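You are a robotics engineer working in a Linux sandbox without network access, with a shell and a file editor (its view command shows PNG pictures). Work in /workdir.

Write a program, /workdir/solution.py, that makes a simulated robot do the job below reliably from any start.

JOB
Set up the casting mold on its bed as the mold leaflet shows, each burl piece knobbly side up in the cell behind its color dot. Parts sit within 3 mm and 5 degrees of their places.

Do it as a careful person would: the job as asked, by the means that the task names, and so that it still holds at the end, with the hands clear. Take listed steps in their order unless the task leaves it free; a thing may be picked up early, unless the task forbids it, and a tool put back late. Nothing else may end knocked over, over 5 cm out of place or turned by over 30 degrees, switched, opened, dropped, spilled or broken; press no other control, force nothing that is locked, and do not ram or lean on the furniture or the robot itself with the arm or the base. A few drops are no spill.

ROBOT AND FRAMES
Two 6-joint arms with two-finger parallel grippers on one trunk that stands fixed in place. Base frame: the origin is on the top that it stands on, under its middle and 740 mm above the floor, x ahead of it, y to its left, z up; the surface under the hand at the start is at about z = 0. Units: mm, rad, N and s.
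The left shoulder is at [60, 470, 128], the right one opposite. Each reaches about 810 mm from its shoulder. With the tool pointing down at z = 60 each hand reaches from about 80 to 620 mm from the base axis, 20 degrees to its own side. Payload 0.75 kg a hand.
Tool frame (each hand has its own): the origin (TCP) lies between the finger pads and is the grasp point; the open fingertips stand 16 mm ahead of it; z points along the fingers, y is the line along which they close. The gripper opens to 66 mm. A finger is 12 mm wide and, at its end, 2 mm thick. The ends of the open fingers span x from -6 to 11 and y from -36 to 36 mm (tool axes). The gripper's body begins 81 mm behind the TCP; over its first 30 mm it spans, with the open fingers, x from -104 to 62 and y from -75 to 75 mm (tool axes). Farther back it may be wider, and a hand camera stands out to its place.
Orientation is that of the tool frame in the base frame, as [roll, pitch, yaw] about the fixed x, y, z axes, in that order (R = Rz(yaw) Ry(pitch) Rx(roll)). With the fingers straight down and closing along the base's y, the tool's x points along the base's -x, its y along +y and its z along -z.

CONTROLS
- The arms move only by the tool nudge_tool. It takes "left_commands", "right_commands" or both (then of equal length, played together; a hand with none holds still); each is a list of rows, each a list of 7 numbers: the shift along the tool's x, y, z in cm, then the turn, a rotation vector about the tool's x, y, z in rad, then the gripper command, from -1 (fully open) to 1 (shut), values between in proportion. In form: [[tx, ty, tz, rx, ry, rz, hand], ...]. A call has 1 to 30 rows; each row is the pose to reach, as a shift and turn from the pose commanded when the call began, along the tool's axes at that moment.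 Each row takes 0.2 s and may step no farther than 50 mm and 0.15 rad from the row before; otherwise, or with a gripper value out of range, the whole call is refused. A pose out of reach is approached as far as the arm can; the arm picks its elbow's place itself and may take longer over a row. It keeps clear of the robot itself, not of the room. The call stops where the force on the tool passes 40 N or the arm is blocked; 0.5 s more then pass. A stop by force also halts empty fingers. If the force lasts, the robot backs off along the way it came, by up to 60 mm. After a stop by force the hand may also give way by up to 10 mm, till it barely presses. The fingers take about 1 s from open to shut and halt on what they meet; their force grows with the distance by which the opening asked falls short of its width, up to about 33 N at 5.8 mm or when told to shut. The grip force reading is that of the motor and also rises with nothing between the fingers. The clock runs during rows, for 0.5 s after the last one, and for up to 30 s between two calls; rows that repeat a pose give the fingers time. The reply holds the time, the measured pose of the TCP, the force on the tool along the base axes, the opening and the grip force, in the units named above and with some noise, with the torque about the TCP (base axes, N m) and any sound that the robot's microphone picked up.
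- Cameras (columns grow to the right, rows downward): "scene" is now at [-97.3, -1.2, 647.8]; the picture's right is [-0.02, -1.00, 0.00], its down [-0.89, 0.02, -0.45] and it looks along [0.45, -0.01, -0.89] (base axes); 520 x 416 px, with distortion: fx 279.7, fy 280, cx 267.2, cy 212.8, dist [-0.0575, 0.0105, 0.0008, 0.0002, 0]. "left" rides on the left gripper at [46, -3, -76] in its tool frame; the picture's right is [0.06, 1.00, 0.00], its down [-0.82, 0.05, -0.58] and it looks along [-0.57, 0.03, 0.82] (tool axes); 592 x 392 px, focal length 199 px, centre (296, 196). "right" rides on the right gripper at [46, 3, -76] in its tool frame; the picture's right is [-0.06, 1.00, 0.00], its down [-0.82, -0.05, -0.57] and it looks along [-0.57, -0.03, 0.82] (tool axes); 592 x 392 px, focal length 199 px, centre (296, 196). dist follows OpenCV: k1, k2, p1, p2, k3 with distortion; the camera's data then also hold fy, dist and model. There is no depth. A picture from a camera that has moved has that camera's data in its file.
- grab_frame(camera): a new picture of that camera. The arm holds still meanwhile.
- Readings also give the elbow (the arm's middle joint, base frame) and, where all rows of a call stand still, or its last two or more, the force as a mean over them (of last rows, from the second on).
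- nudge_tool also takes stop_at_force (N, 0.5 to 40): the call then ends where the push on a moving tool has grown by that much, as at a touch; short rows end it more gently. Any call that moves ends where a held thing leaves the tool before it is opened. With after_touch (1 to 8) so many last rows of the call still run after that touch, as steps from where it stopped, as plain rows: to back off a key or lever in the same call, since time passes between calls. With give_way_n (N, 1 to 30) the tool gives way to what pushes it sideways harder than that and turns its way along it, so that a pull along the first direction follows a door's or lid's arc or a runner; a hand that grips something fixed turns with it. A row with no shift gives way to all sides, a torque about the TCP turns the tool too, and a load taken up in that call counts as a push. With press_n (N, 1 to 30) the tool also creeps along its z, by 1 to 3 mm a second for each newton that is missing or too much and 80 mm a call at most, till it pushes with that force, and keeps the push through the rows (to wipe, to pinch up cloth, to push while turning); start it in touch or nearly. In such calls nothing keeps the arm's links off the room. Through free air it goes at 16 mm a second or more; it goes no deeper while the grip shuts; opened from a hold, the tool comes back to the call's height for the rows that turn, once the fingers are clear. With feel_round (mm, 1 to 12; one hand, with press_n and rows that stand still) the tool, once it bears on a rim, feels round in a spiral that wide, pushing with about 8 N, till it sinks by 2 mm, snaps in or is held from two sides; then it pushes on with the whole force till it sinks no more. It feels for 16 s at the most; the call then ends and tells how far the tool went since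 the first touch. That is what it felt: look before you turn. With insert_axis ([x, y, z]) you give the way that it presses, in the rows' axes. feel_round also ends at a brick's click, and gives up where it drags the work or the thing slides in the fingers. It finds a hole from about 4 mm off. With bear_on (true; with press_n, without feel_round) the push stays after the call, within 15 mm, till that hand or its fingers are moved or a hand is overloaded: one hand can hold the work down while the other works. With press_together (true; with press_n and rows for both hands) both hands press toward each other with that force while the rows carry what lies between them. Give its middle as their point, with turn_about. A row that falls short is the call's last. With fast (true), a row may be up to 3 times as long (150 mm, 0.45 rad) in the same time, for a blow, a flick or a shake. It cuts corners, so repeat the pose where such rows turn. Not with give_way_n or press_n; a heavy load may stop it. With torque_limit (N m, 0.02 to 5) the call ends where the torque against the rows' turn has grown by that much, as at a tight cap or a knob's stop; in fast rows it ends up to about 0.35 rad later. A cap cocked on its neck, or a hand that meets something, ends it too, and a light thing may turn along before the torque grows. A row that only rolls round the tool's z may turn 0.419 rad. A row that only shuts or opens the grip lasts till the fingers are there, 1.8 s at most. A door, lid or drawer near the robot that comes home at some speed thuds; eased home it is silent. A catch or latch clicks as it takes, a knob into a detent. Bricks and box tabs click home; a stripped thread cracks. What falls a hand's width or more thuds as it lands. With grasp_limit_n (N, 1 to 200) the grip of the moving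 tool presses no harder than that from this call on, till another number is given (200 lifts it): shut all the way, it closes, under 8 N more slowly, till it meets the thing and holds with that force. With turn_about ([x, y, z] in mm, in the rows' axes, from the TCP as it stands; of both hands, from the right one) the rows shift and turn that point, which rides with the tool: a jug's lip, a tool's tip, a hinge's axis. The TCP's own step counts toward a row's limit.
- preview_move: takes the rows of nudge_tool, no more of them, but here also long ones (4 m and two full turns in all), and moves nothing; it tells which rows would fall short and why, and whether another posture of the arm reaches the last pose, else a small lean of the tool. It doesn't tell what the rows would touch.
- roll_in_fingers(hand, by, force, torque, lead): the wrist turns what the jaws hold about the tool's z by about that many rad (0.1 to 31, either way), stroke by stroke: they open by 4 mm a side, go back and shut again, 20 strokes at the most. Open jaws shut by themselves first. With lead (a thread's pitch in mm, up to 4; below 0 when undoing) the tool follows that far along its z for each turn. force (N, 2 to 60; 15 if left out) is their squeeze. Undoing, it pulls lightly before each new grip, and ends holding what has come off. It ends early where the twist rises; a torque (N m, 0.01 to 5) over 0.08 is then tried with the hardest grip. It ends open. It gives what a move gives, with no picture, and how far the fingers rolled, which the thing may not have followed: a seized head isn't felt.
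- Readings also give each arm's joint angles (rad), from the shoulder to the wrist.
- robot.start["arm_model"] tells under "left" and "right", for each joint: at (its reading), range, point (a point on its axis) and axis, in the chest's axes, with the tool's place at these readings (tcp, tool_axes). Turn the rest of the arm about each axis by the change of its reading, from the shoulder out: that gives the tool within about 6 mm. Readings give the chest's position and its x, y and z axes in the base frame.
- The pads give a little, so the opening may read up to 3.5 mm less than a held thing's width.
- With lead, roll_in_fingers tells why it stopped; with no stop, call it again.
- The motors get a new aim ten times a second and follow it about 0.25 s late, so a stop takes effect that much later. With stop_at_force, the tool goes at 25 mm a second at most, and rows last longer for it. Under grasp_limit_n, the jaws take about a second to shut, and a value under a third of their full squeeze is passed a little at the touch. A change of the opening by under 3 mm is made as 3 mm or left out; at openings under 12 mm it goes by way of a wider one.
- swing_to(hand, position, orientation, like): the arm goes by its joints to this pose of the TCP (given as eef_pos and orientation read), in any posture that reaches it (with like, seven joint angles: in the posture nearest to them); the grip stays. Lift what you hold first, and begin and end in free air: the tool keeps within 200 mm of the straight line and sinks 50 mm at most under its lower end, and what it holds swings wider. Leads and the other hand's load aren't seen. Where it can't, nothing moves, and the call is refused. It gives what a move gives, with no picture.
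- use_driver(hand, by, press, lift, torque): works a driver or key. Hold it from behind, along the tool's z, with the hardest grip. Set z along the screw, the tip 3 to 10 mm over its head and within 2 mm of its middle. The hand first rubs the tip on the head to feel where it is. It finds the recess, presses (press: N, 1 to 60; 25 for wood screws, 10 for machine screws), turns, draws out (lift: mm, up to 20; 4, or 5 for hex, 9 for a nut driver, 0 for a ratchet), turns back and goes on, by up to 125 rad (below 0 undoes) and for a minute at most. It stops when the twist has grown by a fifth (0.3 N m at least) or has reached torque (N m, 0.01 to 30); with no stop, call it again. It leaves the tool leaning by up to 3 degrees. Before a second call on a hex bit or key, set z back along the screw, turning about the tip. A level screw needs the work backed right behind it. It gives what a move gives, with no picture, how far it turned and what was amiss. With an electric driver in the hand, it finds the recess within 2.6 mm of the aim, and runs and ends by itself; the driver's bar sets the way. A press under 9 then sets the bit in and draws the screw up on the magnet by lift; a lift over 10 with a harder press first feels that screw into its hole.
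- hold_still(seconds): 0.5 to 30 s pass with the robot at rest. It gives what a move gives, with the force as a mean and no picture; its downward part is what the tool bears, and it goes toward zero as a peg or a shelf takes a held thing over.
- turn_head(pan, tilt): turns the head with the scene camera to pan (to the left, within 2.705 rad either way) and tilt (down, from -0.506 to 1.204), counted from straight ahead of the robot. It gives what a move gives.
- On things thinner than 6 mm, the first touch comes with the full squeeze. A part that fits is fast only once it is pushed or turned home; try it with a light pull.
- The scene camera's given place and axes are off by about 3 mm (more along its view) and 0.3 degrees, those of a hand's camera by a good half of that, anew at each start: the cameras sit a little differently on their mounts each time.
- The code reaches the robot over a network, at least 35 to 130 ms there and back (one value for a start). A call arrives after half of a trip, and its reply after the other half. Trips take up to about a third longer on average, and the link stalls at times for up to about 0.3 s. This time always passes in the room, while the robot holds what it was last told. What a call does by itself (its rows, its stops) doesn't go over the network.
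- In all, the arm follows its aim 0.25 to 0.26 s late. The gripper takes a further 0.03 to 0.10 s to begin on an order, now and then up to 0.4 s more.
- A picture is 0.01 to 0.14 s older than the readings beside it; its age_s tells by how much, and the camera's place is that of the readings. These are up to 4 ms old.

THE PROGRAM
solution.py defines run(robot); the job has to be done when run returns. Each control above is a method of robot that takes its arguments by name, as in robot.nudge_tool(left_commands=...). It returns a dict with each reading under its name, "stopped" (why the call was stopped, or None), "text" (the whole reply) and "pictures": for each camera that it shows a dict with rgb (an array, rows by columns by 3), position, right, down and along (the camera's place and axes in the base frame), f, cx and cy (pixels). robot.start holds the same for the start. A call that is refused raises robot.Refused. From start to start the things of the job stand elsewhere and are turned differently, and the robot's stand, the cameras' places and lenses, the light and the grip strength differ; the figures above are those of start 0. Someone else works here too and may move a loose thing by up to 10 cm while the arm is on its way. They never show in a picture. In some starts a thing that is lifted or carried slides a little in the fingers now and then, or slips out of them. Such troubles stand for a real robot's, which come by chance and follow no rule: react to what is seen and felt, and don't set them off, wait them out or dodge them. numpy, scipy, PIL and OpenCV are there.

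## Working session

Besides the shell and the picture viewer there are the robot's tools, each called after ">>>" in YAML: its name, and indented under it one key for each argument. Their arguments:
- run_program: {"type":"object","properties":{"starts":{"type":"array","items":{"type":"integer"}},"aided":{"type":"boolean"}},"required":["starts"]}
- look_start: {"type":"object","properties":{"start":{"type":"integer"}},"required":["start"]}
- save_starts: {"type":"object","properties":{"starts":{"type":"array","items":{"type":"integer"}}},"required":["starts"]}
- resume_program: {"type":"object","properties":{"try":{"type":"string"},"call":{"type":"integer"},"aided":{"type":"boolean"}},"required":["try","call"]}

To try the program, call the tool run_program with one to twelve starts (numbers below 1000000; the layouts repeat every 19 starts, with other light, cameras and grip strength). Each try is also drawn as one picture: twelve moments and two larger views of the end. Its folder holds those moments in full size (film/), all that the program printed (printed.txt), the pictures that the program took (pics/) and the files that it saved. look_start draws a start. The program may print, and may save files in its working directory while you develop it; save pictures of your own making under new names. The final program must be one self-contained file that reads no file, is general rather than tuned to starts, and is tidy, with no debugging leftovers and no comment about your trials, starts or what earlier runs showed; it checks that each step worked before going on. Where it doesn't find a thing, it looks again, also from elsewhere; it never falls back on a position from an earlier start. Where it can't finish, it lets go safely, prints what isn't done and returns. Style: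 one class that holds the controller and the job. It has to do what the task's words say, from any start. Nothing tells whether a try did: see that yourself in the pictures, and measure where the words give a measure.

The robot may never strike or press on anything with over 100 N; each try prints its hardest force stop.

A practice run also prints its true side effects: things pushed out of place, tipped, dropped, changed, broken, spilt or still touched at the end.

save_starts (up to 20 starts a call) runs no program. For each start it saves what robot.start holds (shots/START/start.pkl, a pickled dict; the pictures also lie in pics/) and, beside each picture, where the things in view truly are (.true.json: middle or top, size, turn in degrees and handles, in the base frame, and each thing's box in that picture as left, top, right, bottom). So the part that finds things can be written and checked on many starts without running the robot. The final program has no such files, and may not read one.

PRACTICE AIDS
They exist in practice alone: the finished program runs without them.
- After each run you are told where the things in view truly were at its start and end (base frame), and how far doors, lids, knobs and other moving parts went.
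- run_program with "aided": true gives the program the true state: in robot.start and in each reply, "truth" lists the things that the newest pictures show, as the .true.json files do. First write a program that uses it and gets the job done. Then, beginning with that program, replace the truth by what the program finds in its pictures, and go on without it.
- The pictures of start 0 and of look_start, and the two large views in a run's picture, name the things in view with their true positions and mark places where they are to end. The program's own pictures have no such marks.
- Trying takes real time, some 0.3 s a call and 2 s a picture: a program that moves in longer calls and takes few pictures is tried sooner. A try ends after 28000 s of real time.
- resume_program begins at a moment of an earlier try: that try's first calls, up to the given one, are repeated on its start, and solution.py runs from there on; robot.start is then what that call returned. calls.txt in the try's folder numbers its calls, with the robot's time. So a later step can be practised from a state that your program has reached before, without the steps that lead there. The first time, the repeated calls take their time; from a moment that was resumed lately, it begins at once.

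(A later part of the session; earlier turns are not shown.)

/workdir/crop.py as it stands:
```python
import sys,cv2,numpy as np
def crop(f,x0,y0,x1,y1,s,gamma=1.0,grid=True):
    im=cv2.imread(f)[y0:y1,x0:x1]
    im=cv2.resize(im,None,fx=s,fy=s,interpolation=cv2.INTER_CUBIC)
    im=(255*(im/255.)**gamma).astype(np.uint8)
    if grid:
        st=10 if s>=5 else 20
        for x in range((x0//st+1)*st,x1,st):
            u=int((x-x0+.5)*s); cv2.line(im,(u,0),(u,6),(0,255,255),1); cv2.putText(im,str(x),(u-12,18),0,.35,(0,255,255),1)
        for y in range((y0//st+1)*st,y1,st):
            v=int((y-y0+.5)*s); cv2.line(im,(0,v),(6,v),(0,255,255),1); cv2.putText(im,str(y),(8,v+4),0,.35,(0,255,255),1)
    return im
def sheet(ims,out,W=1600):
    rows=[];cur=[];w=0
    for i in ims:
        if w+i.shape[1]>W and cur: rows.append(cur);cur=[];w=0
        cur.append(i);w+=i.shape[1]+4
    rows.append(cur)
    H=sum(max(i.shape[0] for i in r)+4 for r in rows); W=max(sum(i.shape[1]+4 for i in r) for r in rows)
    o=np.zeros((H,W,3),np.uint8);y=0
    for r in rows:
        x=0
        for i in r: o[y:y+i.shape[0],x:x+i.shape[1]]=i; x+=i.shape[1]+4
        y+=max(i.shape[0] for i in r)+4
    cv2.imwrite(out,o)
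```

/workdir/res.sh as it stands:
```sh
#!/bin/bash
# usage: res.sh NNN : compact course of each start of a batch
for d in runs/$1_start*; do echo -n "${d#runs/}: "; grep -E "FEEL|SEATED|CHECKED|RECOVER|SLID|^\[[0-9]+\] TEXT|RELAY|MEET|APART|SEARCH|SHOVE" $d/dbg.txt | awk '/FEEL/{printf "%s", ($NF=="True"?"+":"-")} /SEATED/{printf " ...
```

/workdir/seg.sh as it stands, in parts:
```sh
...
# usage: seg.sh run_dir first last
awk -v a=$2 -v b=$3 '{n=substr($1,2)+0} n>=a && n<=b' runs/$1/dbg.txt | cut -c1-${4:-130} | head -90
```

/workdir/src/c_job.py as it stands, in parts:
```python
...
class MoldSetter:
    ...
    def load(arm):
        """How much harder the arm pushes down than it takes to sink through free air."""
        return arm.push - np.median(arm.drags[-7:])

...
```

```bash
cd /workdir && python - <<'E'
import pickle, glob, numpy as np
for f in sorted(glob.glob('runs/02[2-9]_start*/log.pkl')):
    start, log = pickle.load(open(f,'rb'))
    out=[]
    for h in ('left','right'):
        el=[(r[h+'_joint angles'][3],i) for i,(n,kw,r) in enumerate(log,1) if h+'_joint angles' in r]
        out.append(min(el) if el else None)
    print(f[5:-8], out, end=' | ')
E
```

```text
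022_start10 [(1.042, 766), (1.077, 61)] | 022_start8 [(1.047, 85), (1.229, 817)] | 023_start17 [(0.946, 132), (0.88, 883)] | 023_start18 [(1.108, 995), (0.81, 457)] | 023_start2 [(1.049, 1055), (0.794, 472)] | 023_start3 [(1.127, 152), (0.85, 478)] | 024_start19 [(0.668, 798), (0.791, 711)] | 024_start22 [(0.974, 951), (0.819, 661)] | 024_start25 [(0.888, 140), (0.684, 910)] | 024_start28 [(0.92, 271), (0.801, 503)] | 024_start32 [(1.091, 135), (0.845, 909)] | 024_start33 [(1.075, 34), (0.752, 928)] | 025_start16 [(0.679, 604), (0.876, 914)] | 025_start32 [(1.11, 214), (1.047, 476)] | 025_start5 [(1.253, 83), (1.299, 17)] | 025_start9 [(0.681, 546), (0.841, 1170)] | 026_start32 [(1.614, 314), (2.204, 419)] | 027_start32 [(1.023, 493), (1.028, 344)] | 028_start5 [(0.738, 608), (1.08, 328)] | 029_start1 [(0.38, 3182), (0.925, 165)] | 029_start10 [(1.038, 1085), (0.787, 1196)] | 029_start12 [(0.977, 136), (0.33, 2123)] | 029_start4 [(0.944, 124), (1.08, 304)] | 
```

>>> run_program:
  starts: [1,4,10,12]
  aided: true

```text
start 1: the program ran to its end; ended at 3917 s after 2299 calls; force stops 0; side effects: none; picture: runs/036_start1/film.png
truly, at the start (base frame, mm): slotted side wall middle [228.0, 264.0, 23.0], turned -44.0 degrees; red clamp yoke middle [539.0, 343.0, 20.0], turned 159.0 degrees; slotted side wall middle [360.0, 315.0, 23.0], turned 93.0 degrees; red clamp yoke middle [384.0, 149.0, 20.0], turned -156.0 degrees; white mold divider middle [117.0, -165.0, 25.0], turned -58.0 degrees; white mold divider middle [140.0, -203.0, 25.0], turned -58.0 degrees; white mold divider middle [164.0, -240.0, 25.0], turned -58.0 degrees; white mold divider middle [187.0, -277.0, 25.0], turned -58.0 degrees; blue burl piece middle [295.0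, -294.0, 17.0], turned 34.0 degrees; orange burl piece middle [378.0, -269.0, 17.0], turned 174.0 degrees; purple burl piece middle [344.0, -177.0, 17.0], turned -148.0 degrees; divider holder middle [152.0, -221.0, 8.0], turned -58.0 degrees; mold leaflet middle [583.0, -40.0, 133.0], turned -87.0 degrees; white oil strainer middle [303.0, 490.0, 21.0], turned -90.0 degrees
truly, at the end (base frame, mm): slotted side wall middle [351.0, 0.0, 31.0], turned 90.0 degrees; red clamp yoke middle [539.0, 343.0, 20.0], turned 159.0 degrees; slotted side wall middle [269.0, 0.0, 31.0], turned -90.0 degrees; red clamp yoke middle [384.0, 149.0, 20.0], turned -156.0 degrees; white mold divider middle [310.0, -19.0, 34.0], turned -90.0 degrees; white mold divider middle [310.0, 57.0, 34.0], turned -90.0 degrees; white mold divider middle [310.0, -57.0, 34.0], turned 90.0 degrees; white mold divider middle [310.0, 19.0, 34.0], turned 90.0 degrees; blue burl piece middle [309.0, 38.0, 31.0], turned -90.0 degrees; orange burl piece middle [304.0, -1.0, 31.0], turned -89.0 degrees; purple burl piece middle [344.0, -177.0, 17.0], turned -148.0 degrees; white oil strainer middle [303.0, 490.0, 21.0], turned -90.0 degrees; small steel washer middle [245.0, 555.0, 21.0], turned -90.0 degrees; red exhaust valve middle [303.0, 535.0, 17.0], turned -90.0 degrees; short green vane middle [303.0, 580.0, 20.0], turned 0.0 degrees; small steel washer middle [245.0, 615.0, 21.0], turned -90.0 degrees
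Trouble: TEST DROP wall
Trouble: TEST DROP divider
Trouble: the divider 4 does not go in
Trouble: out of place: near wall
Trouble: there is no way to move the divider
Trouble: there is no way to move the divider
Trouble: the near wall does not go in
Trouble: a divider is not in sight
Trouble: the fingers missed the divider
Trouble: the fingers missed the burl
Trouble: TEST DROP burl
Trouble: the burl is not as it was seen
Trouble: the burl has slipped out
Trouble: the fingers missed the burl
Trouble: the burl is not as it was seen
Trouble: the fingers missed the burl
Trouble: the burl is not as it was seen
Trouble: the burl is not as it was seen
Trouble: out of place: near wall
Trouble: the burl is not where it was seen
Trouble: the fingers met something at the wall
Trouble: out of place: divider 2
Trouble: the fingers met something at the wall
Trouble: the fingers met something at the burl
Not done: near wall, divider 2, blue burl piece, orange burl piece, purple burl piece, left yoke, right yoke
cpu 261 calls 2299

start 4: the program ran to its end; ended at 11389 s after 6293 calls; force stops 0; side effects: none; picture: runs/036_start4/film.png
truly, at the start (base frame, mm): slotted side wall middle [258.0, 218.0, 23.0], turned -79.0 degrees; red clamp yoke middle [487.0, 367.0, 20.0], turned -46.0 degrees; slotted side wall middle [139.0, 72.0, 23.0], turned -109.0 degrees; red clamp yoke middle [384.0, 81.0, 20.0], turned 159.0 degrees; white mold divider middle [102.0, -56.0, 25.0], turned -87.0 degrees; white mold divider middle [105.0, -100.0, 25.0], turned -87.0 degrees; white mold divider middle [107.0, -144.0, 25.0], turned -87.0 degrees; white mold divider middle [110.0, -188.0, 25.0], turned -87.0 degrees; blue burl piece middle [402.0, -266.0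, 17.0], turned -88.0 degrees; orange burl piece middle [210.0, -369.0, 17.0], turned 146.0 degrees; purple burl piece middle [360.0, -114.0, 17.0], turned 143.0 degrees; mold leaflet middle [523.0, 65.0, 133.0], turned -90.0 degrees; divider holder middle [106.0, -122.0, 8.0], turned -87.0 degrees
truly, at the end (base frame, mm): 
Trouble: TEST DROP wall
Trouble: the wall is not as it was seen
Trouble: TEST DROP divider
Trouble: out of place: near wall
Trouble: the fingers missed the divider
Trouble: there is no way to move the divider
Trouble: the wall is not where it was seen
Trouble: the divider is not as it was seen
Trouble: the wall is not where it was seen
Trouble: the fingers missed the divider
Trouble: the divider is not as it was seen
Trouble: the fingers missed the divider
Trouble: there is no way to move the divider
Trouble: the fingers missed the divider
Trouble: the fingers missed the divider
Trouble: the divider is not as it was seen
Trouble: the job does not get on
Trouble: the fingers missed the divider
Trouble: the fingers missed the divider
Trouble: the fingers missed the divider
Trouble: the job does not get on
Trouble: the fingers missed the divider
Trouble: the divider is not where it was seen
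Trouble: the wall is not where it was seen
Not done: near wall, divider 1, divider 2, divider 3, divider 4, blue burl piece, orange burl piece, purple burl piece, left yoke, right yoke
cpu 1436 calls 6293

start 10: the program ran to its end; ended at 5069 s after 2971 calls; force stops 0; side effects: none; picture: runs/036_start10/film.png
truly, at the start (base frame, mm): slotted side wall middle [138.0, 87.0, 23.0], turned -74.0 degrees; red clamp yoke middle [327.0, 167.0, 20.0], turned 52.0 degrees; slotted side wall middle [220.0, 199.0, 23.0], turned 101.0 degrees; red clamp yoke middle [192.0, -91.0, 20.0], turned -41.0 degrees; white mold divider middle [258.0, -237.0, 25.0], turned -127.0 degrees; white mold divider middle [231.0, -272.0, 25.0], turned -127.0 degrees; white mold divider middle [205.0, -307.0, 25.0], turned -127.0 degrees; white mold divider middle [178.0, -342.0, 25.0], turned -127.0 degrees; blue burl piece middle [346.0, -251.0, 17.0], turned -73.0 degrees; orange burl piece middle [526.0, -284.0, 17.0], turned 115.0 degrees; purple burl piece middle [420.0, -183.0, 17.0], turned -136.0 degrees; flat middle plate middle [414.0, 475.0, 15.0], turned -90.0 degrees; plate rest middle [410.0, 475.0, 6.0], turned -90.0 degrees; white oil strainer middle [303.0, 440.0, 21.0], turned -90.0 degrees; red exhaust valve middle [303.0, 485.0, 17.0], turned -90.0 degrees; short green vane middle [303.0, 530.0, 20.0], turned 0.0 degrees
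truly, at the end (base frame, mm): slotted side wall middle [269.0, -50.0, 31.0], turned -90.0 degrees; red clamp yoke middle [310.0, 23.0, 47.0], turned 91.0 degrees; slotted side wall middle [351.0, -50.0, 31.0], turned 90.0 degrees; red clamp yoke middle [310.0, -123.0, 47.0], turned -90.0 degrees; white mold divider middle [310.0, 7.0, 34.0], turned -90.0 degrees; white mold divider middle [310.0, -107.0, 34.0], turned -90.0 degrees; white mold divider middle [310.0, -31.0, 34.0], turned 90.0 degrees; white mold divider middle [310.0, -69.0, 34.0], turned -90.0 degrees; blue burl piece middle [309.0, -14.0, 31.0], turned -91.0 degrees; orange burl piece middle [308.0, -50.0, 31.0], turned 89.0 degrees; purple burl piece middle [311.0, -88.0, 31.0], turned -90.0 degrees; small steel washer middle [245.0, 505.0, 21.0], turned -90.0 degrees; small steel washer middle [245.0, 565.0, 21.0], turned -90.0 degrees; red exhaust valve middle [303.0, 485.0, 17.0], turned -90.0 degrees; short green vane middle [303.0, 530.0, 20.0], turned 0.0 degrees; white oil strainer middle [303.0, 440.0, 21.0], turned -90.0 degrees
Trouble: TEST DROP wall
Trouble: TEST DROP divider
Trouble: the divider is not as it was seen
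Trouble: out of place: near wall
Trouble: the fingers missed the wall
Trouble: out of place: far wall
Trouble: there is no free spot for the divider
Trouble: out of place: divider 3
Trouble: the divider is not where it was seen
Trouble: the divider is not where it was seen
Trouble: there is no way to hand the divider over
Trouble: TEST DROP burl
Trouble: the fingers missed the burl
Trouble: the fingers missed the burl
Trouble: the burl is not where it was seen
Trouble: there is no free spot for the divider
Trouble: TEST DROP yoke
The mold is set up.
cpu 298 calls 2971

start 12: the program ran to its end; ended at 3972 s after 2336 calls; force stops 1, the hardest at 40 N; side effects: none; picture: runs/036_start12/film.png
truly, at the start (base frame, mm): slotted side wall middle [205.0, 103.0, 23.0], turned 2.0 degrees; red clamp yoke middle [443.0, 207.0, 20.0], turned -94.0 degrees; slotted side wall middle [246.0, 270.0, 23.0], turned 114.0 degrees; red clamp yoke middle [252.0, 153.0, 20.0], turned -89.0 degrees; white mold divider middle [147.0, -148.0, 25.0], turned -53.0 degrees; white mold divider middle [173.0, -183.0, 25.0], turned -53.0 degrees; white mold divider middle [200.0, -218.0, 25.0], turned -53.0 degrees; white mold divider middle [226.0, -253.0, 25.0], turned -53.0 degrees; blue burl piece middle [347.0, -321.0, 17.0], turned -73.0 degrees; orange burl piece middle [458.0, -408.0, 17.0], turned 52.0 degrees; purple burl piece middle [392.0, -189.0, 17.0], turned -87.0 degrees; divider holder middle [187.0, -201.0, 8.0], turned -53.0 degrees; mold leaflet middle [576.0, -67.0, 133.0], turned -79.0 degrees
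truly, at the end (base frame, mm): slotted side wall middle [351.0, -51.0, 31.0], turned 90.0 degrees; red clamp yoke middle [310.0, 22.0, 47.0], turned -90.0 degrees; slotted side wall middle [269.0, -51.0, 31.0], turned -90.0 degrees; red clamp yoke middle [309.0, -124.0, 47.0], turned -90.0 degrees; white mold divider middle [310.0, -108.0, 34.0], turned 90.0 degrees; white mold divider middle [310.0, -69.0, 34.0], turned -90.0 degrees; white mold divider middle [310.0, 6.0, 34.0], turned 90.0 degrees; white mold divider middle [310.0, -32.0, 34.0], turned -90.0 degrees; blue burl piece middle [311.0, -13.0, 31.0], turned -90.0 degrees; orange burl piece middle [310.0, -49.0, 31.0], turned -89.0 degrees; purple burl piece middle [309.0, -87.0, 31.0], turned 93.0 degrees; small steel washer middle [245.0, 505.0, 21.0], turned -90.0 degrees; small steel washer middle [245.0, 565.0, 21.0], turned -90.0 degrees; red exhaust valve middle [303.0, 485.0, 17.0], turned -90.0 degrees; short green vane middle [303.0, 530.0, 20.0], turned 0.0 degrees; white oil strainer middle [303.0, 440.0, 21.0], turned -90.0 degrees
Trouble: TEST DROP wall
Trouble: TEST DROP divider
Trouble: TEST DROP burl
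Trouble: out of place: divider 2
Trouble: the divider is not where it was seen
Trouble: the burl is not where it was seen
Trouble: there is no way to hand the burl over
Trouble: the burl is not where it was seen
Trouble: TEST DROP yoke
Trouble: a yoke is not in sight
Trouble: the fingers met something at the wall
Trouble: the fingers met something at the wall
Trouble: the fingers met something at the wall
Trouble: the right arm stopped: stopped in row 1 (right hand): the force on the tool passed its limit at 40 N (the readings are from after the stop); the commanded pose is now the measured one
Trouble: the fingers missed the wall
The mold is set up.
cpu 328 calls 2336
```

```bash
cd /workdir; cp -r src keep/src_036; ./res.sh 036 | cut -c1-1500
```

```text
036_start1: +nw R[123] meet down +fw R[298] search +~+++++++R[750] down ????R[787] nw! nw! down ~apart down apart shove R[937] apart shove R[944] search ----~----R[1175] down search apart R[1228] R[1242] meet down ~+nw ~+fw +d4 +d1 +d3 +d2 bb R[1880] R[1912] ?R[1931] ?R[1979] ????R[2017] ???R[2041] ???R[2075] ????R[2106] ?R[2128] ?????R[2147] ?R[2166] ?nw! nw! R[2199] ?????R[2220] ?nw! nw! R[2250] ?apart R[2294] 
036_start10: +nw R[130] down ~-~+fw +d4 +d3 R[509] search apart down R[611] ????R[631] nw! nw! R[664] ????R[685] fw! fw! down nw! nw! down R[874] down ????R[912] apart shove R[950] R[961] R[1005] down +nw +fw +d4 +d3 meet down +d1 meet down ~+d2 R[1594] search apart down bb apart R[1704] bb apart R[1731] bb apart apart down bb apart apart down bb apart apart down bb apart apart shove R[1980] down apart R[2087] down apart down +nw +fw +d4 +d3 +d1 +d2 bb ob pb R[2866] ?ry +ly 
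036_start12: +nw R[129] down +fw +d4 R[360] apart down apart down ~apart down meet down +nw +fw +d4 +d3 +d1 meet down +d2 R[1157] ?????R[1176] ?R[1193] ?search R[1231] ?search apart down ~search R[1378] down ~d2 +d4 R[1487] meet down bb ob pb R[1777] ?search R[1819] search apart R[1860] fw search apart R[1909] fw search apart apart R[1959] fw nw search apart TR[2020] bb search apart apart R[2084] nw meet down fw +ry +ly 
036_start4: +nw R[138] R[154] down ~+fw R[334] ????R[355] apart down R[443] apart shove R[452] R[462] R[473] meet down R[556] R[575] R[589] R[609] apart shove R[618] R[639] R[666] apart shove apart shove apart shove apart shove apart shove apart shove R[844] apart shove apart shove apart shove apart shove apart shove apart shove apart shove apart shove apart shove apart shove apart shove apart shove apart shove apart shove apart shove apart shove apart shove apart shove apart shove apart shove apart shove apart shove apart shove apart shove apart shove apart shove apart shove apart shove apart shove apart shove apart shove apart shove apart shove apart shove apart shove apart shove apart shove apart shove apart shove apart shove apart shove apart shove apart shove apart shove R[2120] apart shove R[2166] apart shove apart shove apart shove apart shove apart shove apart shove apart shove apart shove apart shove apart shove apart shove apart shove apart shove apart shove apart shove apart shove apart shove apart shove apart shove apart shove apart shove apart shove apart shove apart shove apart shove apart shove apart shove apart shove apart shove apart shove apart shove apart shove apart shove apart shove apart shove apart shove apart shove apart shove apart shove R[3280] apart shove apart shove apart shove apart shove apart shove apart shove apart shove apart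 shove apart shove apart shove apart shove apart shove apart shove apart shove apart shove apart shove apart shove apart
```

```bash
cd /workdir && cat > seg2.sh <<'E'
#!/bin/bash
# usage: seg2.sh RUN a b [width] : the main lines of dbg.txt between two calls
awk -v a=$2 -v b=$3 '{n=substr($1,2)+0} n>=a && n<=b' runs/$1/dbg.txt | grep -v "creep\|descend\|  cal \|  held\|TAP\|withdraw\|SPLAY\|ASKEW\|CHECKED.*True" | cut -c1-${4:-170} | sed 's/ [0-9]*s\]/]/'
E
chmod +x seg2.sh; ./seg2.sh 036_start4 330 700 150 | grep -v survey | head -60
```

```text
[334] RECOVER TEST DROP divider
[342] CHECKED near wall False ['9/231', '59/229']  [ 0.43 -0.02 -0.17  0.41  0.04 -0.04]
[347] CHECKED near wall False ['16/230', '47/226']  [ 0.43 -0.02 -0.17  0.41  0.04 -0.04]
[351] CHECKED near wall False ['27/159', '9/134']  [ 0.43 -0.02 -0.17  0.41  0.04 -0.04]
[355] CHECKED near wall False ['9/118', '30/119']  [ 0.43 -0.02 -0.17  0.41  0.04 -0.04]
[355] RECOVER out of place: near wall
[362] plan divider [247. -45.] right FALLEN cost 21 lean 10 w 8.0 0.0s
[366]   ident divider True 16 ['133/160', '122/156', '91/108'] [-23.23  -6.5   29.97   0.87  89.58   0.08] z 44.1 up [57.3  -0.5   0.42]
[366] plan divider [224. -51.] left FALLEN cost inf lean 0 w 39.0 0.0s
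[366] APART
[366] plan wall [294.  -6.] left FALLEN cost 12 lean 30 w 12.0 0.1s
[366] plan wall [294.  -6.] left FALLEN cost 12 lean 30 w 12.0 0.1s
[370]   ident wall True 4 ['151/161', '155/170', '114/157'] [ 0.14  0.2  -0.06  0.01  0.01 -0.15] z 8.3 up [-0.3   0.02 57.3 ]
[383]   grip left 11.1 of 12.0 [-0.2 -0.  -0.9 -0.1  0.5  0.1]
[406] RELAY [139.96 110.33]
[427] APARTED True
[427] plan divider [224. -51.] left FALLEN cost inf lean 0 w 39.0 0.0s
[430]   ident divider True 8 ['140/182', '110/146', '76/92'] [-13.3    8.95   0.15   0.01  -0.26  -0.03] z 44.2 up [57.29 -0.54  0.68]
[430] plan divider [211. -42.] right FALLEN cost 8 lean 0 w 39.0 0.0s
[433]   ident divider True 4 ['70/86', '34/50', '34/50'] [  49.24    0.75   -3.15   -1.5  -173.86   -0.9 ] z 41.1 up [-57.04   0.43   5.45]
[443]   grip right 0.0 of 39.0 [ 0.  -0.1 -0.9  0.4 -0.2  0.2]
[443] RECOVER the fingers missed the divider
[448] plan divider [249.  41.] left FALLEN cost 14 lean 0 w 8.0 0.0s
[452]   ident divider True 16 ['68/86', '67/118', '48/86'] [-16.05   3.94  -4.6   -1.13  63.64  -1.8 ] z 9.5 up [51.34  0.01 25.44]
[452] plan divider [232.  45.] left FALLEN cost inf lean 0 w 39.0 0.0s
[452] APART
[452] APARTED False
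[452] SHOVE divider [250.  45.  18.]
[452] SHOVED False
[452] RECOVER there is no way to move the divider
[456] plan wall [212.  -5.] left FALLEN cost 13 lean 20 w 12.0 0.1s
[459]   ident wall False 20 ['78/190', '28/174', '3/129'] [0. 0. 0. 0. 0. 0.] z 8.2 up [-0.41 -0.04 57.3 ]
[462]   ident wall False 20 ['28/74', '80/202', '70/183'] [0. 0. 0. 0. 0. 0.] z 8.2 up [-0.41 -0.04 57.3 ]
[462] RECOVER the wall is not where it was seen
[466] plan divider [260. -42.] right FALLEN cost 6 lean 0 w 39.0 0.0s
[470]   ident divider True 8 ['130/199', '122/205', '125/221'] [  0.17 -18.43   2.43  -0.3   33.18  -0.03] z 43.5 up [-44.75   0.56  35.78]
[470] plan divider [260. -60.] right FALLEN cost 5 lean 0 w 39.0 0.0s
[473]   ident divider True 8 ['108/166', '53/60', '79/154'] [-33.45  11.21  17.35   2.55 140.39   9.66] z 60.9 up [57.28  1.11  0.83]
[473] RECOVER the divider is not as it was seen
[477] plan divider [162. -30.] left FALLEN cost inf lean 0 w 8.0 0.0s
[481]   ident divider True 16 ['87/112', '89/142', '59/94'] [ 1.45  1.47 23.23 86.52  2.   10.71] z 23.2 up [  7.96 -56.63   3.63]
[481] plan divider [164. -29.] right FALLEN cost 10 lean -0 w 39.0 0.0s
[484]   ident divider True 4 ['97/110', '81/90', '65/99'] [ 3.02  0.29 -6.18  3.86 -6.73  0.5 ] z 17.1 up [  8.2  -56.71   0.75]
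[496]   grip right 38.9 of 39.0 [ 0.   0.1 -1.8  0.2  0.9 -0. ]
[516] MEET right [259. 159. 137.] grasp [-30.   0.  32.] 8.0 0.3s
[523]   taker sees 88/134 [-0.08  0.86 -0.7   0.71  0.06 -1.14]
[526]   taker sees 83/165 [ 3.49  6.19  3.9   1.17 -2.14  1.67]
[529]   grip left 6.7 of 8.0 [-0.3 -1.3 -3.5  0.7  0.1 -0.1]
[531] RELAY [220.94 141.06]
[545] plan wall [103. -59.] right FALLEN cost 12 lean -12 w 12.0 0.1s
[552]   ident wall False 40 ['92/240', '44/147', '28/117'] [0. 0. 0. 0. 0. 0.] z 0.0 up [-0.  -0.  57.3]
[556]   ident wall False 40 ['52/107', '20/85', '21/89'] [0. 0. 0. 0. 0. 0.] z 0.0 up [-0.  -0.  57.3]
[556] RECOVER the wall is not where it was seen
[561] plan divider [227. -49.] right FALLEN cost 5 lean 0 w 39.0 0.0s
[564]   ident divider True 8 ['168/213', '130/156', '94/119'] [  36.12    1.26  -11.69    0.89 -176.87  -12.67] z 49.2 up [-57.26   0.46   1.97]
[564] plan divider [263. -48.] right FALLEN cost 6 lean 0 w 39.0 0.0s
[567]   ident divider True 8 ['93/119', '109/168', '53/75'] [-38.9    1.91  -5.14   1.66 177.88   1.93] z 44.0 up [57.3  -0.59  0.13]
[575]   grip right 0.0 of 39.0 [ 0.  -1.1 -1.3 -0.3 -0.1 -0. ]
[575] RECOVER the fingers missed the divider
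[580] plan divider [224. -46.] right FALLEN cost 4 lean -0 w 39.0 0.0s
```

```bash
cd /workdir && ls runs/036_start4/dbg | awk -F_ '$1>=342 && $1<=480' | tr '\n' ' '; python - <<'E'
import cv2,glob
from crop import sheet
ims=[]
for n in ['0342_left','0366_id','0430_id','0452_id','0459_id','0470_id']:
    f=glob.glob(f'/workdir/runs/036_start4/dbg/{n}*')
    if not f: continue
    im=cv2.imread(f[0]); im=cv2.resize(im[:600,150:1050],None,fx=.58,fy=.58,interpolation=cv2.INTER_AREA); cv2.putText(im,n,(4,14),0,.5,(0,255,255),1); ims.append(im)
sheet(ims,'/workdir/tmp/a.png',W=1600)
E
```

```text
0342_left.jpg 0342_seat.jpg 0347_right.jpg 0347_seat.jpg 0351_left.jpg 0351_seat.jpg 0355_right.jpg 0355_seat.jpg 0359_scene.jpg 0362_left.jpg 0362_seat.jpg 0366_id.jpg 0366_right.jpg 0370_id.jpg 0370_left.jpg 0409_left.jpg 0427_scene.jpg 0430_id.jpg 0430_right.jpg 0433_id.jpg 0433_right.jpg 0448_scene.jpg 0452_id.jpg 0452_left.jpg 0456_scene.jpg 0459_id.jpg 0459_left.jpg 0462_id.jpg 0462_left.jpg 0466_scene.jpg 0470_id.jpg 0470_right.jpg 0473_id.jpg 0473_right.jpg 0477_scene.jpg 
```

View /workdir/tmp/a.png

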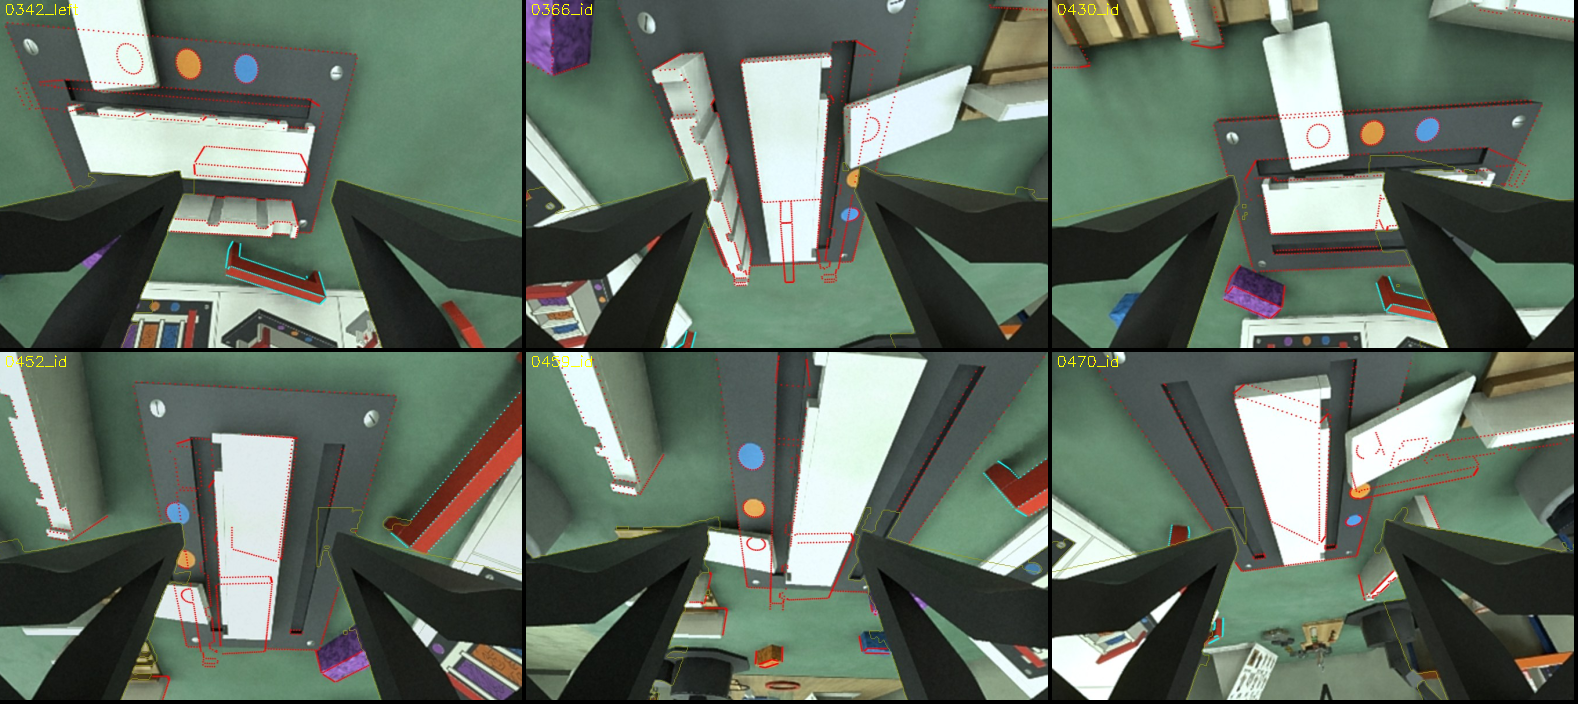

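```bash
cd /workdir && ./seg2.sh 036_start1 1850 2050 150 | grep -v "survey" | head -50;  python - <<'E'
import cv2,glob,re
from crop import sheet
ims=[]
fs=[f for f in sorted(glob.glob('/workdir/runs/036_start1/dbg/*_id.jpg')) if 1912<int(f.split('/')[-1][:4])<2110]
print([f[-11:-7] for f in fs])
for f in fs[:6]:
    im=cv2.imread(f); im=cv2.resize(im[:600,150:1050],None,fx=.58,fy=.58,interpolation=cv2.INTER_AREA); cv2.putText(im,f[-11:],(4,14),0,.5,(0,255,255),1); ims.append(im)
sheet(ims,'/workdir/tmp/a.png',W=1600)
E
```

```text
[1865] SEATED blue burl piece True ['45/54', '60/67'] 0.90 [ 1.46  2.02  2.7   1.6  -4.55 -0.17]
[1865] plan burl [ 383. -268.] right orange burl piece cost 35 lean 0 w 58.0 0.1s
[1869]   ident burl True 8 ['74/82', '66/82', '49/91'] [-1.79  2.28 -0.09 -0.01  0.02  2.39] z -0.1 up [ 0.02  0.01 57.3 ]
[1869] plan burl [ 382. -266.] right orange burl piece cost 35 lean 0 w 58.0 0.1s
[1871]   ident burl True 2 ['73/82', '60/82'] [ 0.21 -0.16 -0.04  0.    0.   -0.08] z -0.1 up [ 0.02  0.   57.3 ]
[1880]   grip right 0.0 of 58.0 [-0.4 -0.8 -2.2  0.1  0.3  0.1]
[1880] RECOVER the fingers missed the burl
[1890] plan burl [ 410. -193.] right orange burl piece cost 38 lean 10 w 58.0 0.1s
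[1895]   ident burl True 8 ['72/82', '63/82', '44/82'] [-1.37  1.77 -0.02  0.02 -0.02 -2.71] z -0.0 up [-0.02 -0.02 57.3 ]
[1895] plan burl [ 409. -191.] right orange burl piece cost 38 lean 10 w 58.0 0.1s
[1897]   ident burl True 2 ['70/82', '60/82'] [-0.15  0.1   0.01  0.02 -0.02 -0.52] z -0.0 up [-0.04 -0.04 57.3 ]
[1906]   grip right 57.3 of 58.0 [ 0.1 -0.3 -0.7  0.1  0.2 -0. ]
[1912] RECOVER TEST DROP burl
[1919] CHECKED divider 3 False ['6/18', '7/16']  [-0.    0.81  0.03 -0.24  0.    0.01]
[1923] plan burl [271.   1.] left FALLEN cost 8 lean -0 w 31.0 0.1s
[1927]   ident burl True 44 ['67/112', '41/61', '23/27'] [ 41.09   1.7   -0.77 122.49   8.19 125.2 ] z 42.3 up [-1.18 -3.33 57.19]
[1927] plan burl [312.   3.] right FALLEN cost 13 lean 20 w 58.0 0.0s
[1931]   ident burl True 12 ['96/110', '69/83', '60/78'] [ 0.98  9.66  3.18 44.    1.19  0.3 ] z 45.5 up [ -0.01 -42.13  38.84]
[1931] RECOVER the burl is not as it was seen
[1938] CHECKED divider 3 False ['0/0', '0/0']  [ 0.    0.4  -0.02 -0.29 -0.   -0.09]
[1942] plan burl [313.  13.] left FALLEN cost 20 lean 0 w 31.0 0.0s
[1947]   ident burl True 12 ['65/78', '70/108', '69/108'] [ 0.49 -0.98  0.06 -0.    0.01 -0.06] z 45.6 up [ -0.05 -42.13  38.84]
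[1947] plan burl [313.  12.] left FALLEN cost 20 lean 0 w 31.0 0.0s
[1950]   ident burl True 12 ['62/78', '73/109', '72/110'] [-0.14  0.16  0.08 -0.    0.01 -0.06] z 45.6 up [ -0.08 -42.13  38.84]
[1970]   grip left 41.0 of 31.0 [ 0.1 -1.8  0.7 25.9 -0.2 -0.1]
[1979] RECOVER the burl has slipped out
[1989] CHECKED near wall False ['67/81', '145/153']  [-0.15  0.1  -0.09  0.3   0.07 -0.19]
[1989] CHECKED divider 2 False ['36/81', '37/84']  [ 0.    0.02 -0.   -0.01 -0.    0.11]
[1989] CHECKED divider 3 False ['0/0', '0/0']  [-0.    0.35 -0.01 -0.29  0.   -0.01]
[1993] CHECKED near wall False ['85/104', '147/156']  [-0.15  0.1  -0.09  0.3   0.07 -0.19]
[1997] plan burl [304.  -6.] left FALLEN cost 12 lean -0 w 31.0 0.1s
[2000]   ident burl True 44 ['39/65', '36/62', '24/39'] [ 2.54 10.9   0.   -0.    0.    6.05] z 43.1 up [-57.28  -1.69   0.  ]
[2000] plan burl [307.   5.] left FALLEN cost 11 lean -0 w 31.0 0.1s
[2002]   ident burl True 20 ['44/75', '27/47', '29/51'] [ 2.65 -7.77 15.01 -7.81  0.69 -0.15] z 58.1 up [-57.27  -1.48   0.9 ]
[2017]   grip left 0.0 of 31.0 [ 4.3  3.7 -2.2  0.3  0.1  0.6]
[2017] RECOVER the fingers missed the burl
[2026] CHECKED near wall False ['66/79', '78/86']  [-0.04 -2.24  0.67  3.64 -0.13  0.12]
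[2026] CHECKED divider 3 False ['10/11', '11/12']  [-0.    0.15 -0.02 -0.63  0.01  1.01]
[2030] CHECKED near wall False ['77/89', '90/93']  [-0.04 -2.24  0.67  3.64 -0.13  0.12]
[2034] plan burl [310.  -3.] right FALLEN cost 6 lean -0 w 31.0 0.1s
[2038]   ident burl True 20 ['37/79', '32/74', '29/74'] [ -0.38 -13.21  -0.01   0.     0.     0.42] z 58.1 up [-57.26  -1.9    0.91]
[2038] plan burl [309. -16.] right FALLEN cost 6 lean -0 w 31.0 0.1s
[2041]   ident burl False 20 ['36/94', '35/94', '29/90'] [0. 0. 0. 0. 0. 0.] z 58.1 up [-57.26  -1.9    0.91]
[2041] RECOVER the burl is not as it was seen
[2048] CHECKED near wall False ['68/84', '106/112']  [-0.01 -2.52 -0.18  2.96  0.01  0.21]
[2048] CHECKED divider 3 False ['8/19', '10/17']  [-0.1   0.45 -0.03 -0.82 -0.    0.07]
['1927', '1931', '1947', '1950', '2000', '2002', '2038', '2041', '2059', '2062', '2065', '2100', '2103', '2106']
```

View /workdir/tmp/a.png

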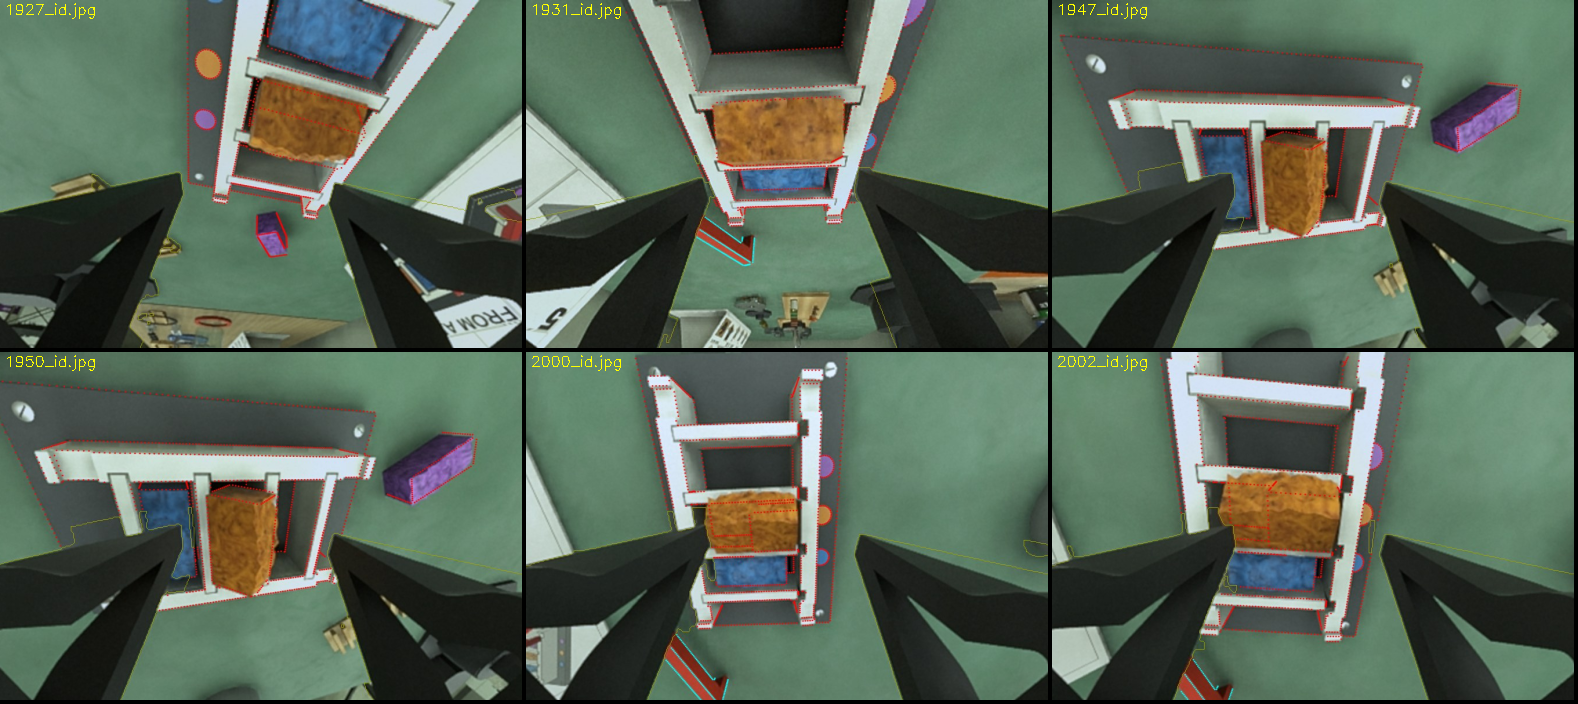

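```bash
cd /workdir && ./seg2.sh 036_start12 1777 2130 140 | grep -v "survey\|ident\|CHECKED" | head -50; ./seg2.sh 036_start10 840 880 150 | tail -7; python - <<'E'
import cv2,glob,re
from crop import sheet
ims=[]
fs=[f for f in sorted(glob.glob('/workdir/runs/036_start12/dbg/*.jpg')) if 1777<int(f.split('/')[-1][:4])<1810 and 'seat' not in f]
print([f[-14:-4] for f in fs])
for f in fs[:6]:
    im=cv2.imread(f); im=cv2.resize(im[:600,150:1050],None,fx=.58,fy=.58,interpolation=cv2.INTER_AREA); cv2.putText(im,f[-14:],(4,14),0,.5,(0,255,255),1); ims.append(im)
sheet(ims,'/workdir/tmp/a.png',W=1600)
E
```

```text
[1777] RECOVER TEST DROP yoke
[1790] SEARCH ['yoke']
[1819] RECOVER a yoke is not in sight
[1824] SEARCH ['yoke']
[1852] APART
[1852] plan burl [313. -88.] left FALLEN cost inf lean 0 w 25.0 0.0s
[1852] plan burl [309. -51.] left FALLEN cost inf lean 0 w 25.0 0.0s
[1852] plan burl [310. -11.] left FALLEN cost inf lean 0 w 25.0 0.0s
[1852] plan divider [ 309. -107.] left FALLEN cost inf lean 0 w 8.0 0.0s
[1852] plan divider [309. -68.] left FALLEN cost inf lean 0 w 8.0 0.0s
[1852] plan divider [309. -30.] left FALLEN cost inf lean 0 w 8.0 0.0s
[1852] plan divider [309.   7.] left FALLEN cost inf lean 0 w 8.0 0.0s
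[1852] plan wall [350. -48.] left FALLEN cost 58 lean 30 w 12.0 0.1s
[1852] plan wall [350. -48.] left FALLEN cost 58 lean 30 w 12.0 0.1s
[1860] RECOVER the fingers met something at the wall
[1869] plan wall [351. -45.] left FALLEN cost 51 lean 30 w 12.0 0.1s
[1875] SEATED far wall True ['113/163', '121/170']  [ 0.56  0.3   0.02 -0.18  0.01  0.09]
[1875] SEARCH ['yoke']
[1903] APART
[1903] plan burl [313. -88.] left FALLEN cost inf lean 0 w 25.0 0.0s
[1903] plan burl [314. -52.] left FALLEN cost inf lean 0 w 25.0 0.0s
[1903] plan burl [309. -11.] left FALLEN cost inf lean 0 w 25.0 0.0s
[1903] plan divider [ 309. -107.] left FALLEN cost inf lean 0 w 8.0 0.0s
[1903] plan divider [309. -68.] left FALLEN cost inf lean 0 w 8.0 0.0s
[1903] plan divider [309. -30.] left FALLEN cost inf lean 0 w 8.0 0.0s
[1903] plan divider [309.   7.] left FALLEN cost inf lean 0 w 8.0 0.0s
[1903] plan wall [350. -49.] left FALLEN cost 55 lean 30 w 12.0 0.1s
[1903] plan wall [350. -49.] left FALLEN cost 55 lean 30 w 12.0 0.1s
[1909] RECOVER the fingers met something at the wall
[1918] plan wall [351. -50.] left FALLEN cost 55 lean 30 w 12.0 0.1s
[1924] SEATED far wall True ['124/170', '122/169']  [ 0.39  0.58  0.01 -0.18 -0.01  0.21]
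[1924] SEARCH ['yoke']
[1952] APART
[1952] plan burl [313. -88.] left FALLEN cost inf lean 0 w 25.0 0.0s
[1952] plan burl [314. -51.] left FALLEN cost inf lean 0 w 25.0 0.0s
[1952] plan burl [309. -11.] left FALLEN cost inf lean 0 w 25.0 0.0s
[1952] plan divider [ 309. -107.] left FALLEN cost inf lean 0 w 8.0 0.0s
[1952] plan divider [309. -68.] left FALLEN cost inf lean 0 w 8.0 0.0s
[1952] plan divider [309. -30.] left FALLEN cost inf lean 0 w 8.0 0.0s
[1952] plan divider [309.   7.] left FALLEN cost inf lean 0 w 8.0 0.0s
[1952] plan wall [349. -49.] left FALLEN cost 54 lean 30 w 12.0 0.1s
[1952] plan wall [349. -49.] left FALLEN cost 54 lean 30 w 12.0 0.1s
[1952] APART
[1952] plan burl [313. -88.] left FALLEN cost inf lean 0 w 25.0 0.0s
[1952] plan burl [314. -51.] left FALLEN cost inf lean 0 w 25.0 0.0s
[1952] plan burl [309. -11.] left FALLEN cost inf lean 0 w 25.0 0.0s
[1952] plan divider [ 309. -107.] left FALLEN cost inf lean 0 w 8.0 0.0s
[1952] plan divider [309. -68.] left FALLEN cost inf lean 0 w 8.0 0.0s
[1952] plan divider [309. -30.] left FALLEN cost inf lean 0 w 8.0 0.0s
[1952] plan divider [309.   7.] left FALLEN cost inf lean 0 w 8.0 0.0s
[853]   grip right 6.7 of 8.0 [ 0.4 -0.1 -0.6  0.2 -0.3 -0.4]
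[874] RECOVER there is no free spot for the divider
[874] RELAY [403.92 -44.76]
['1782_scene', '/1786_left', '1790_right', '/1794_left', '1800_right', '/1806_left']
```

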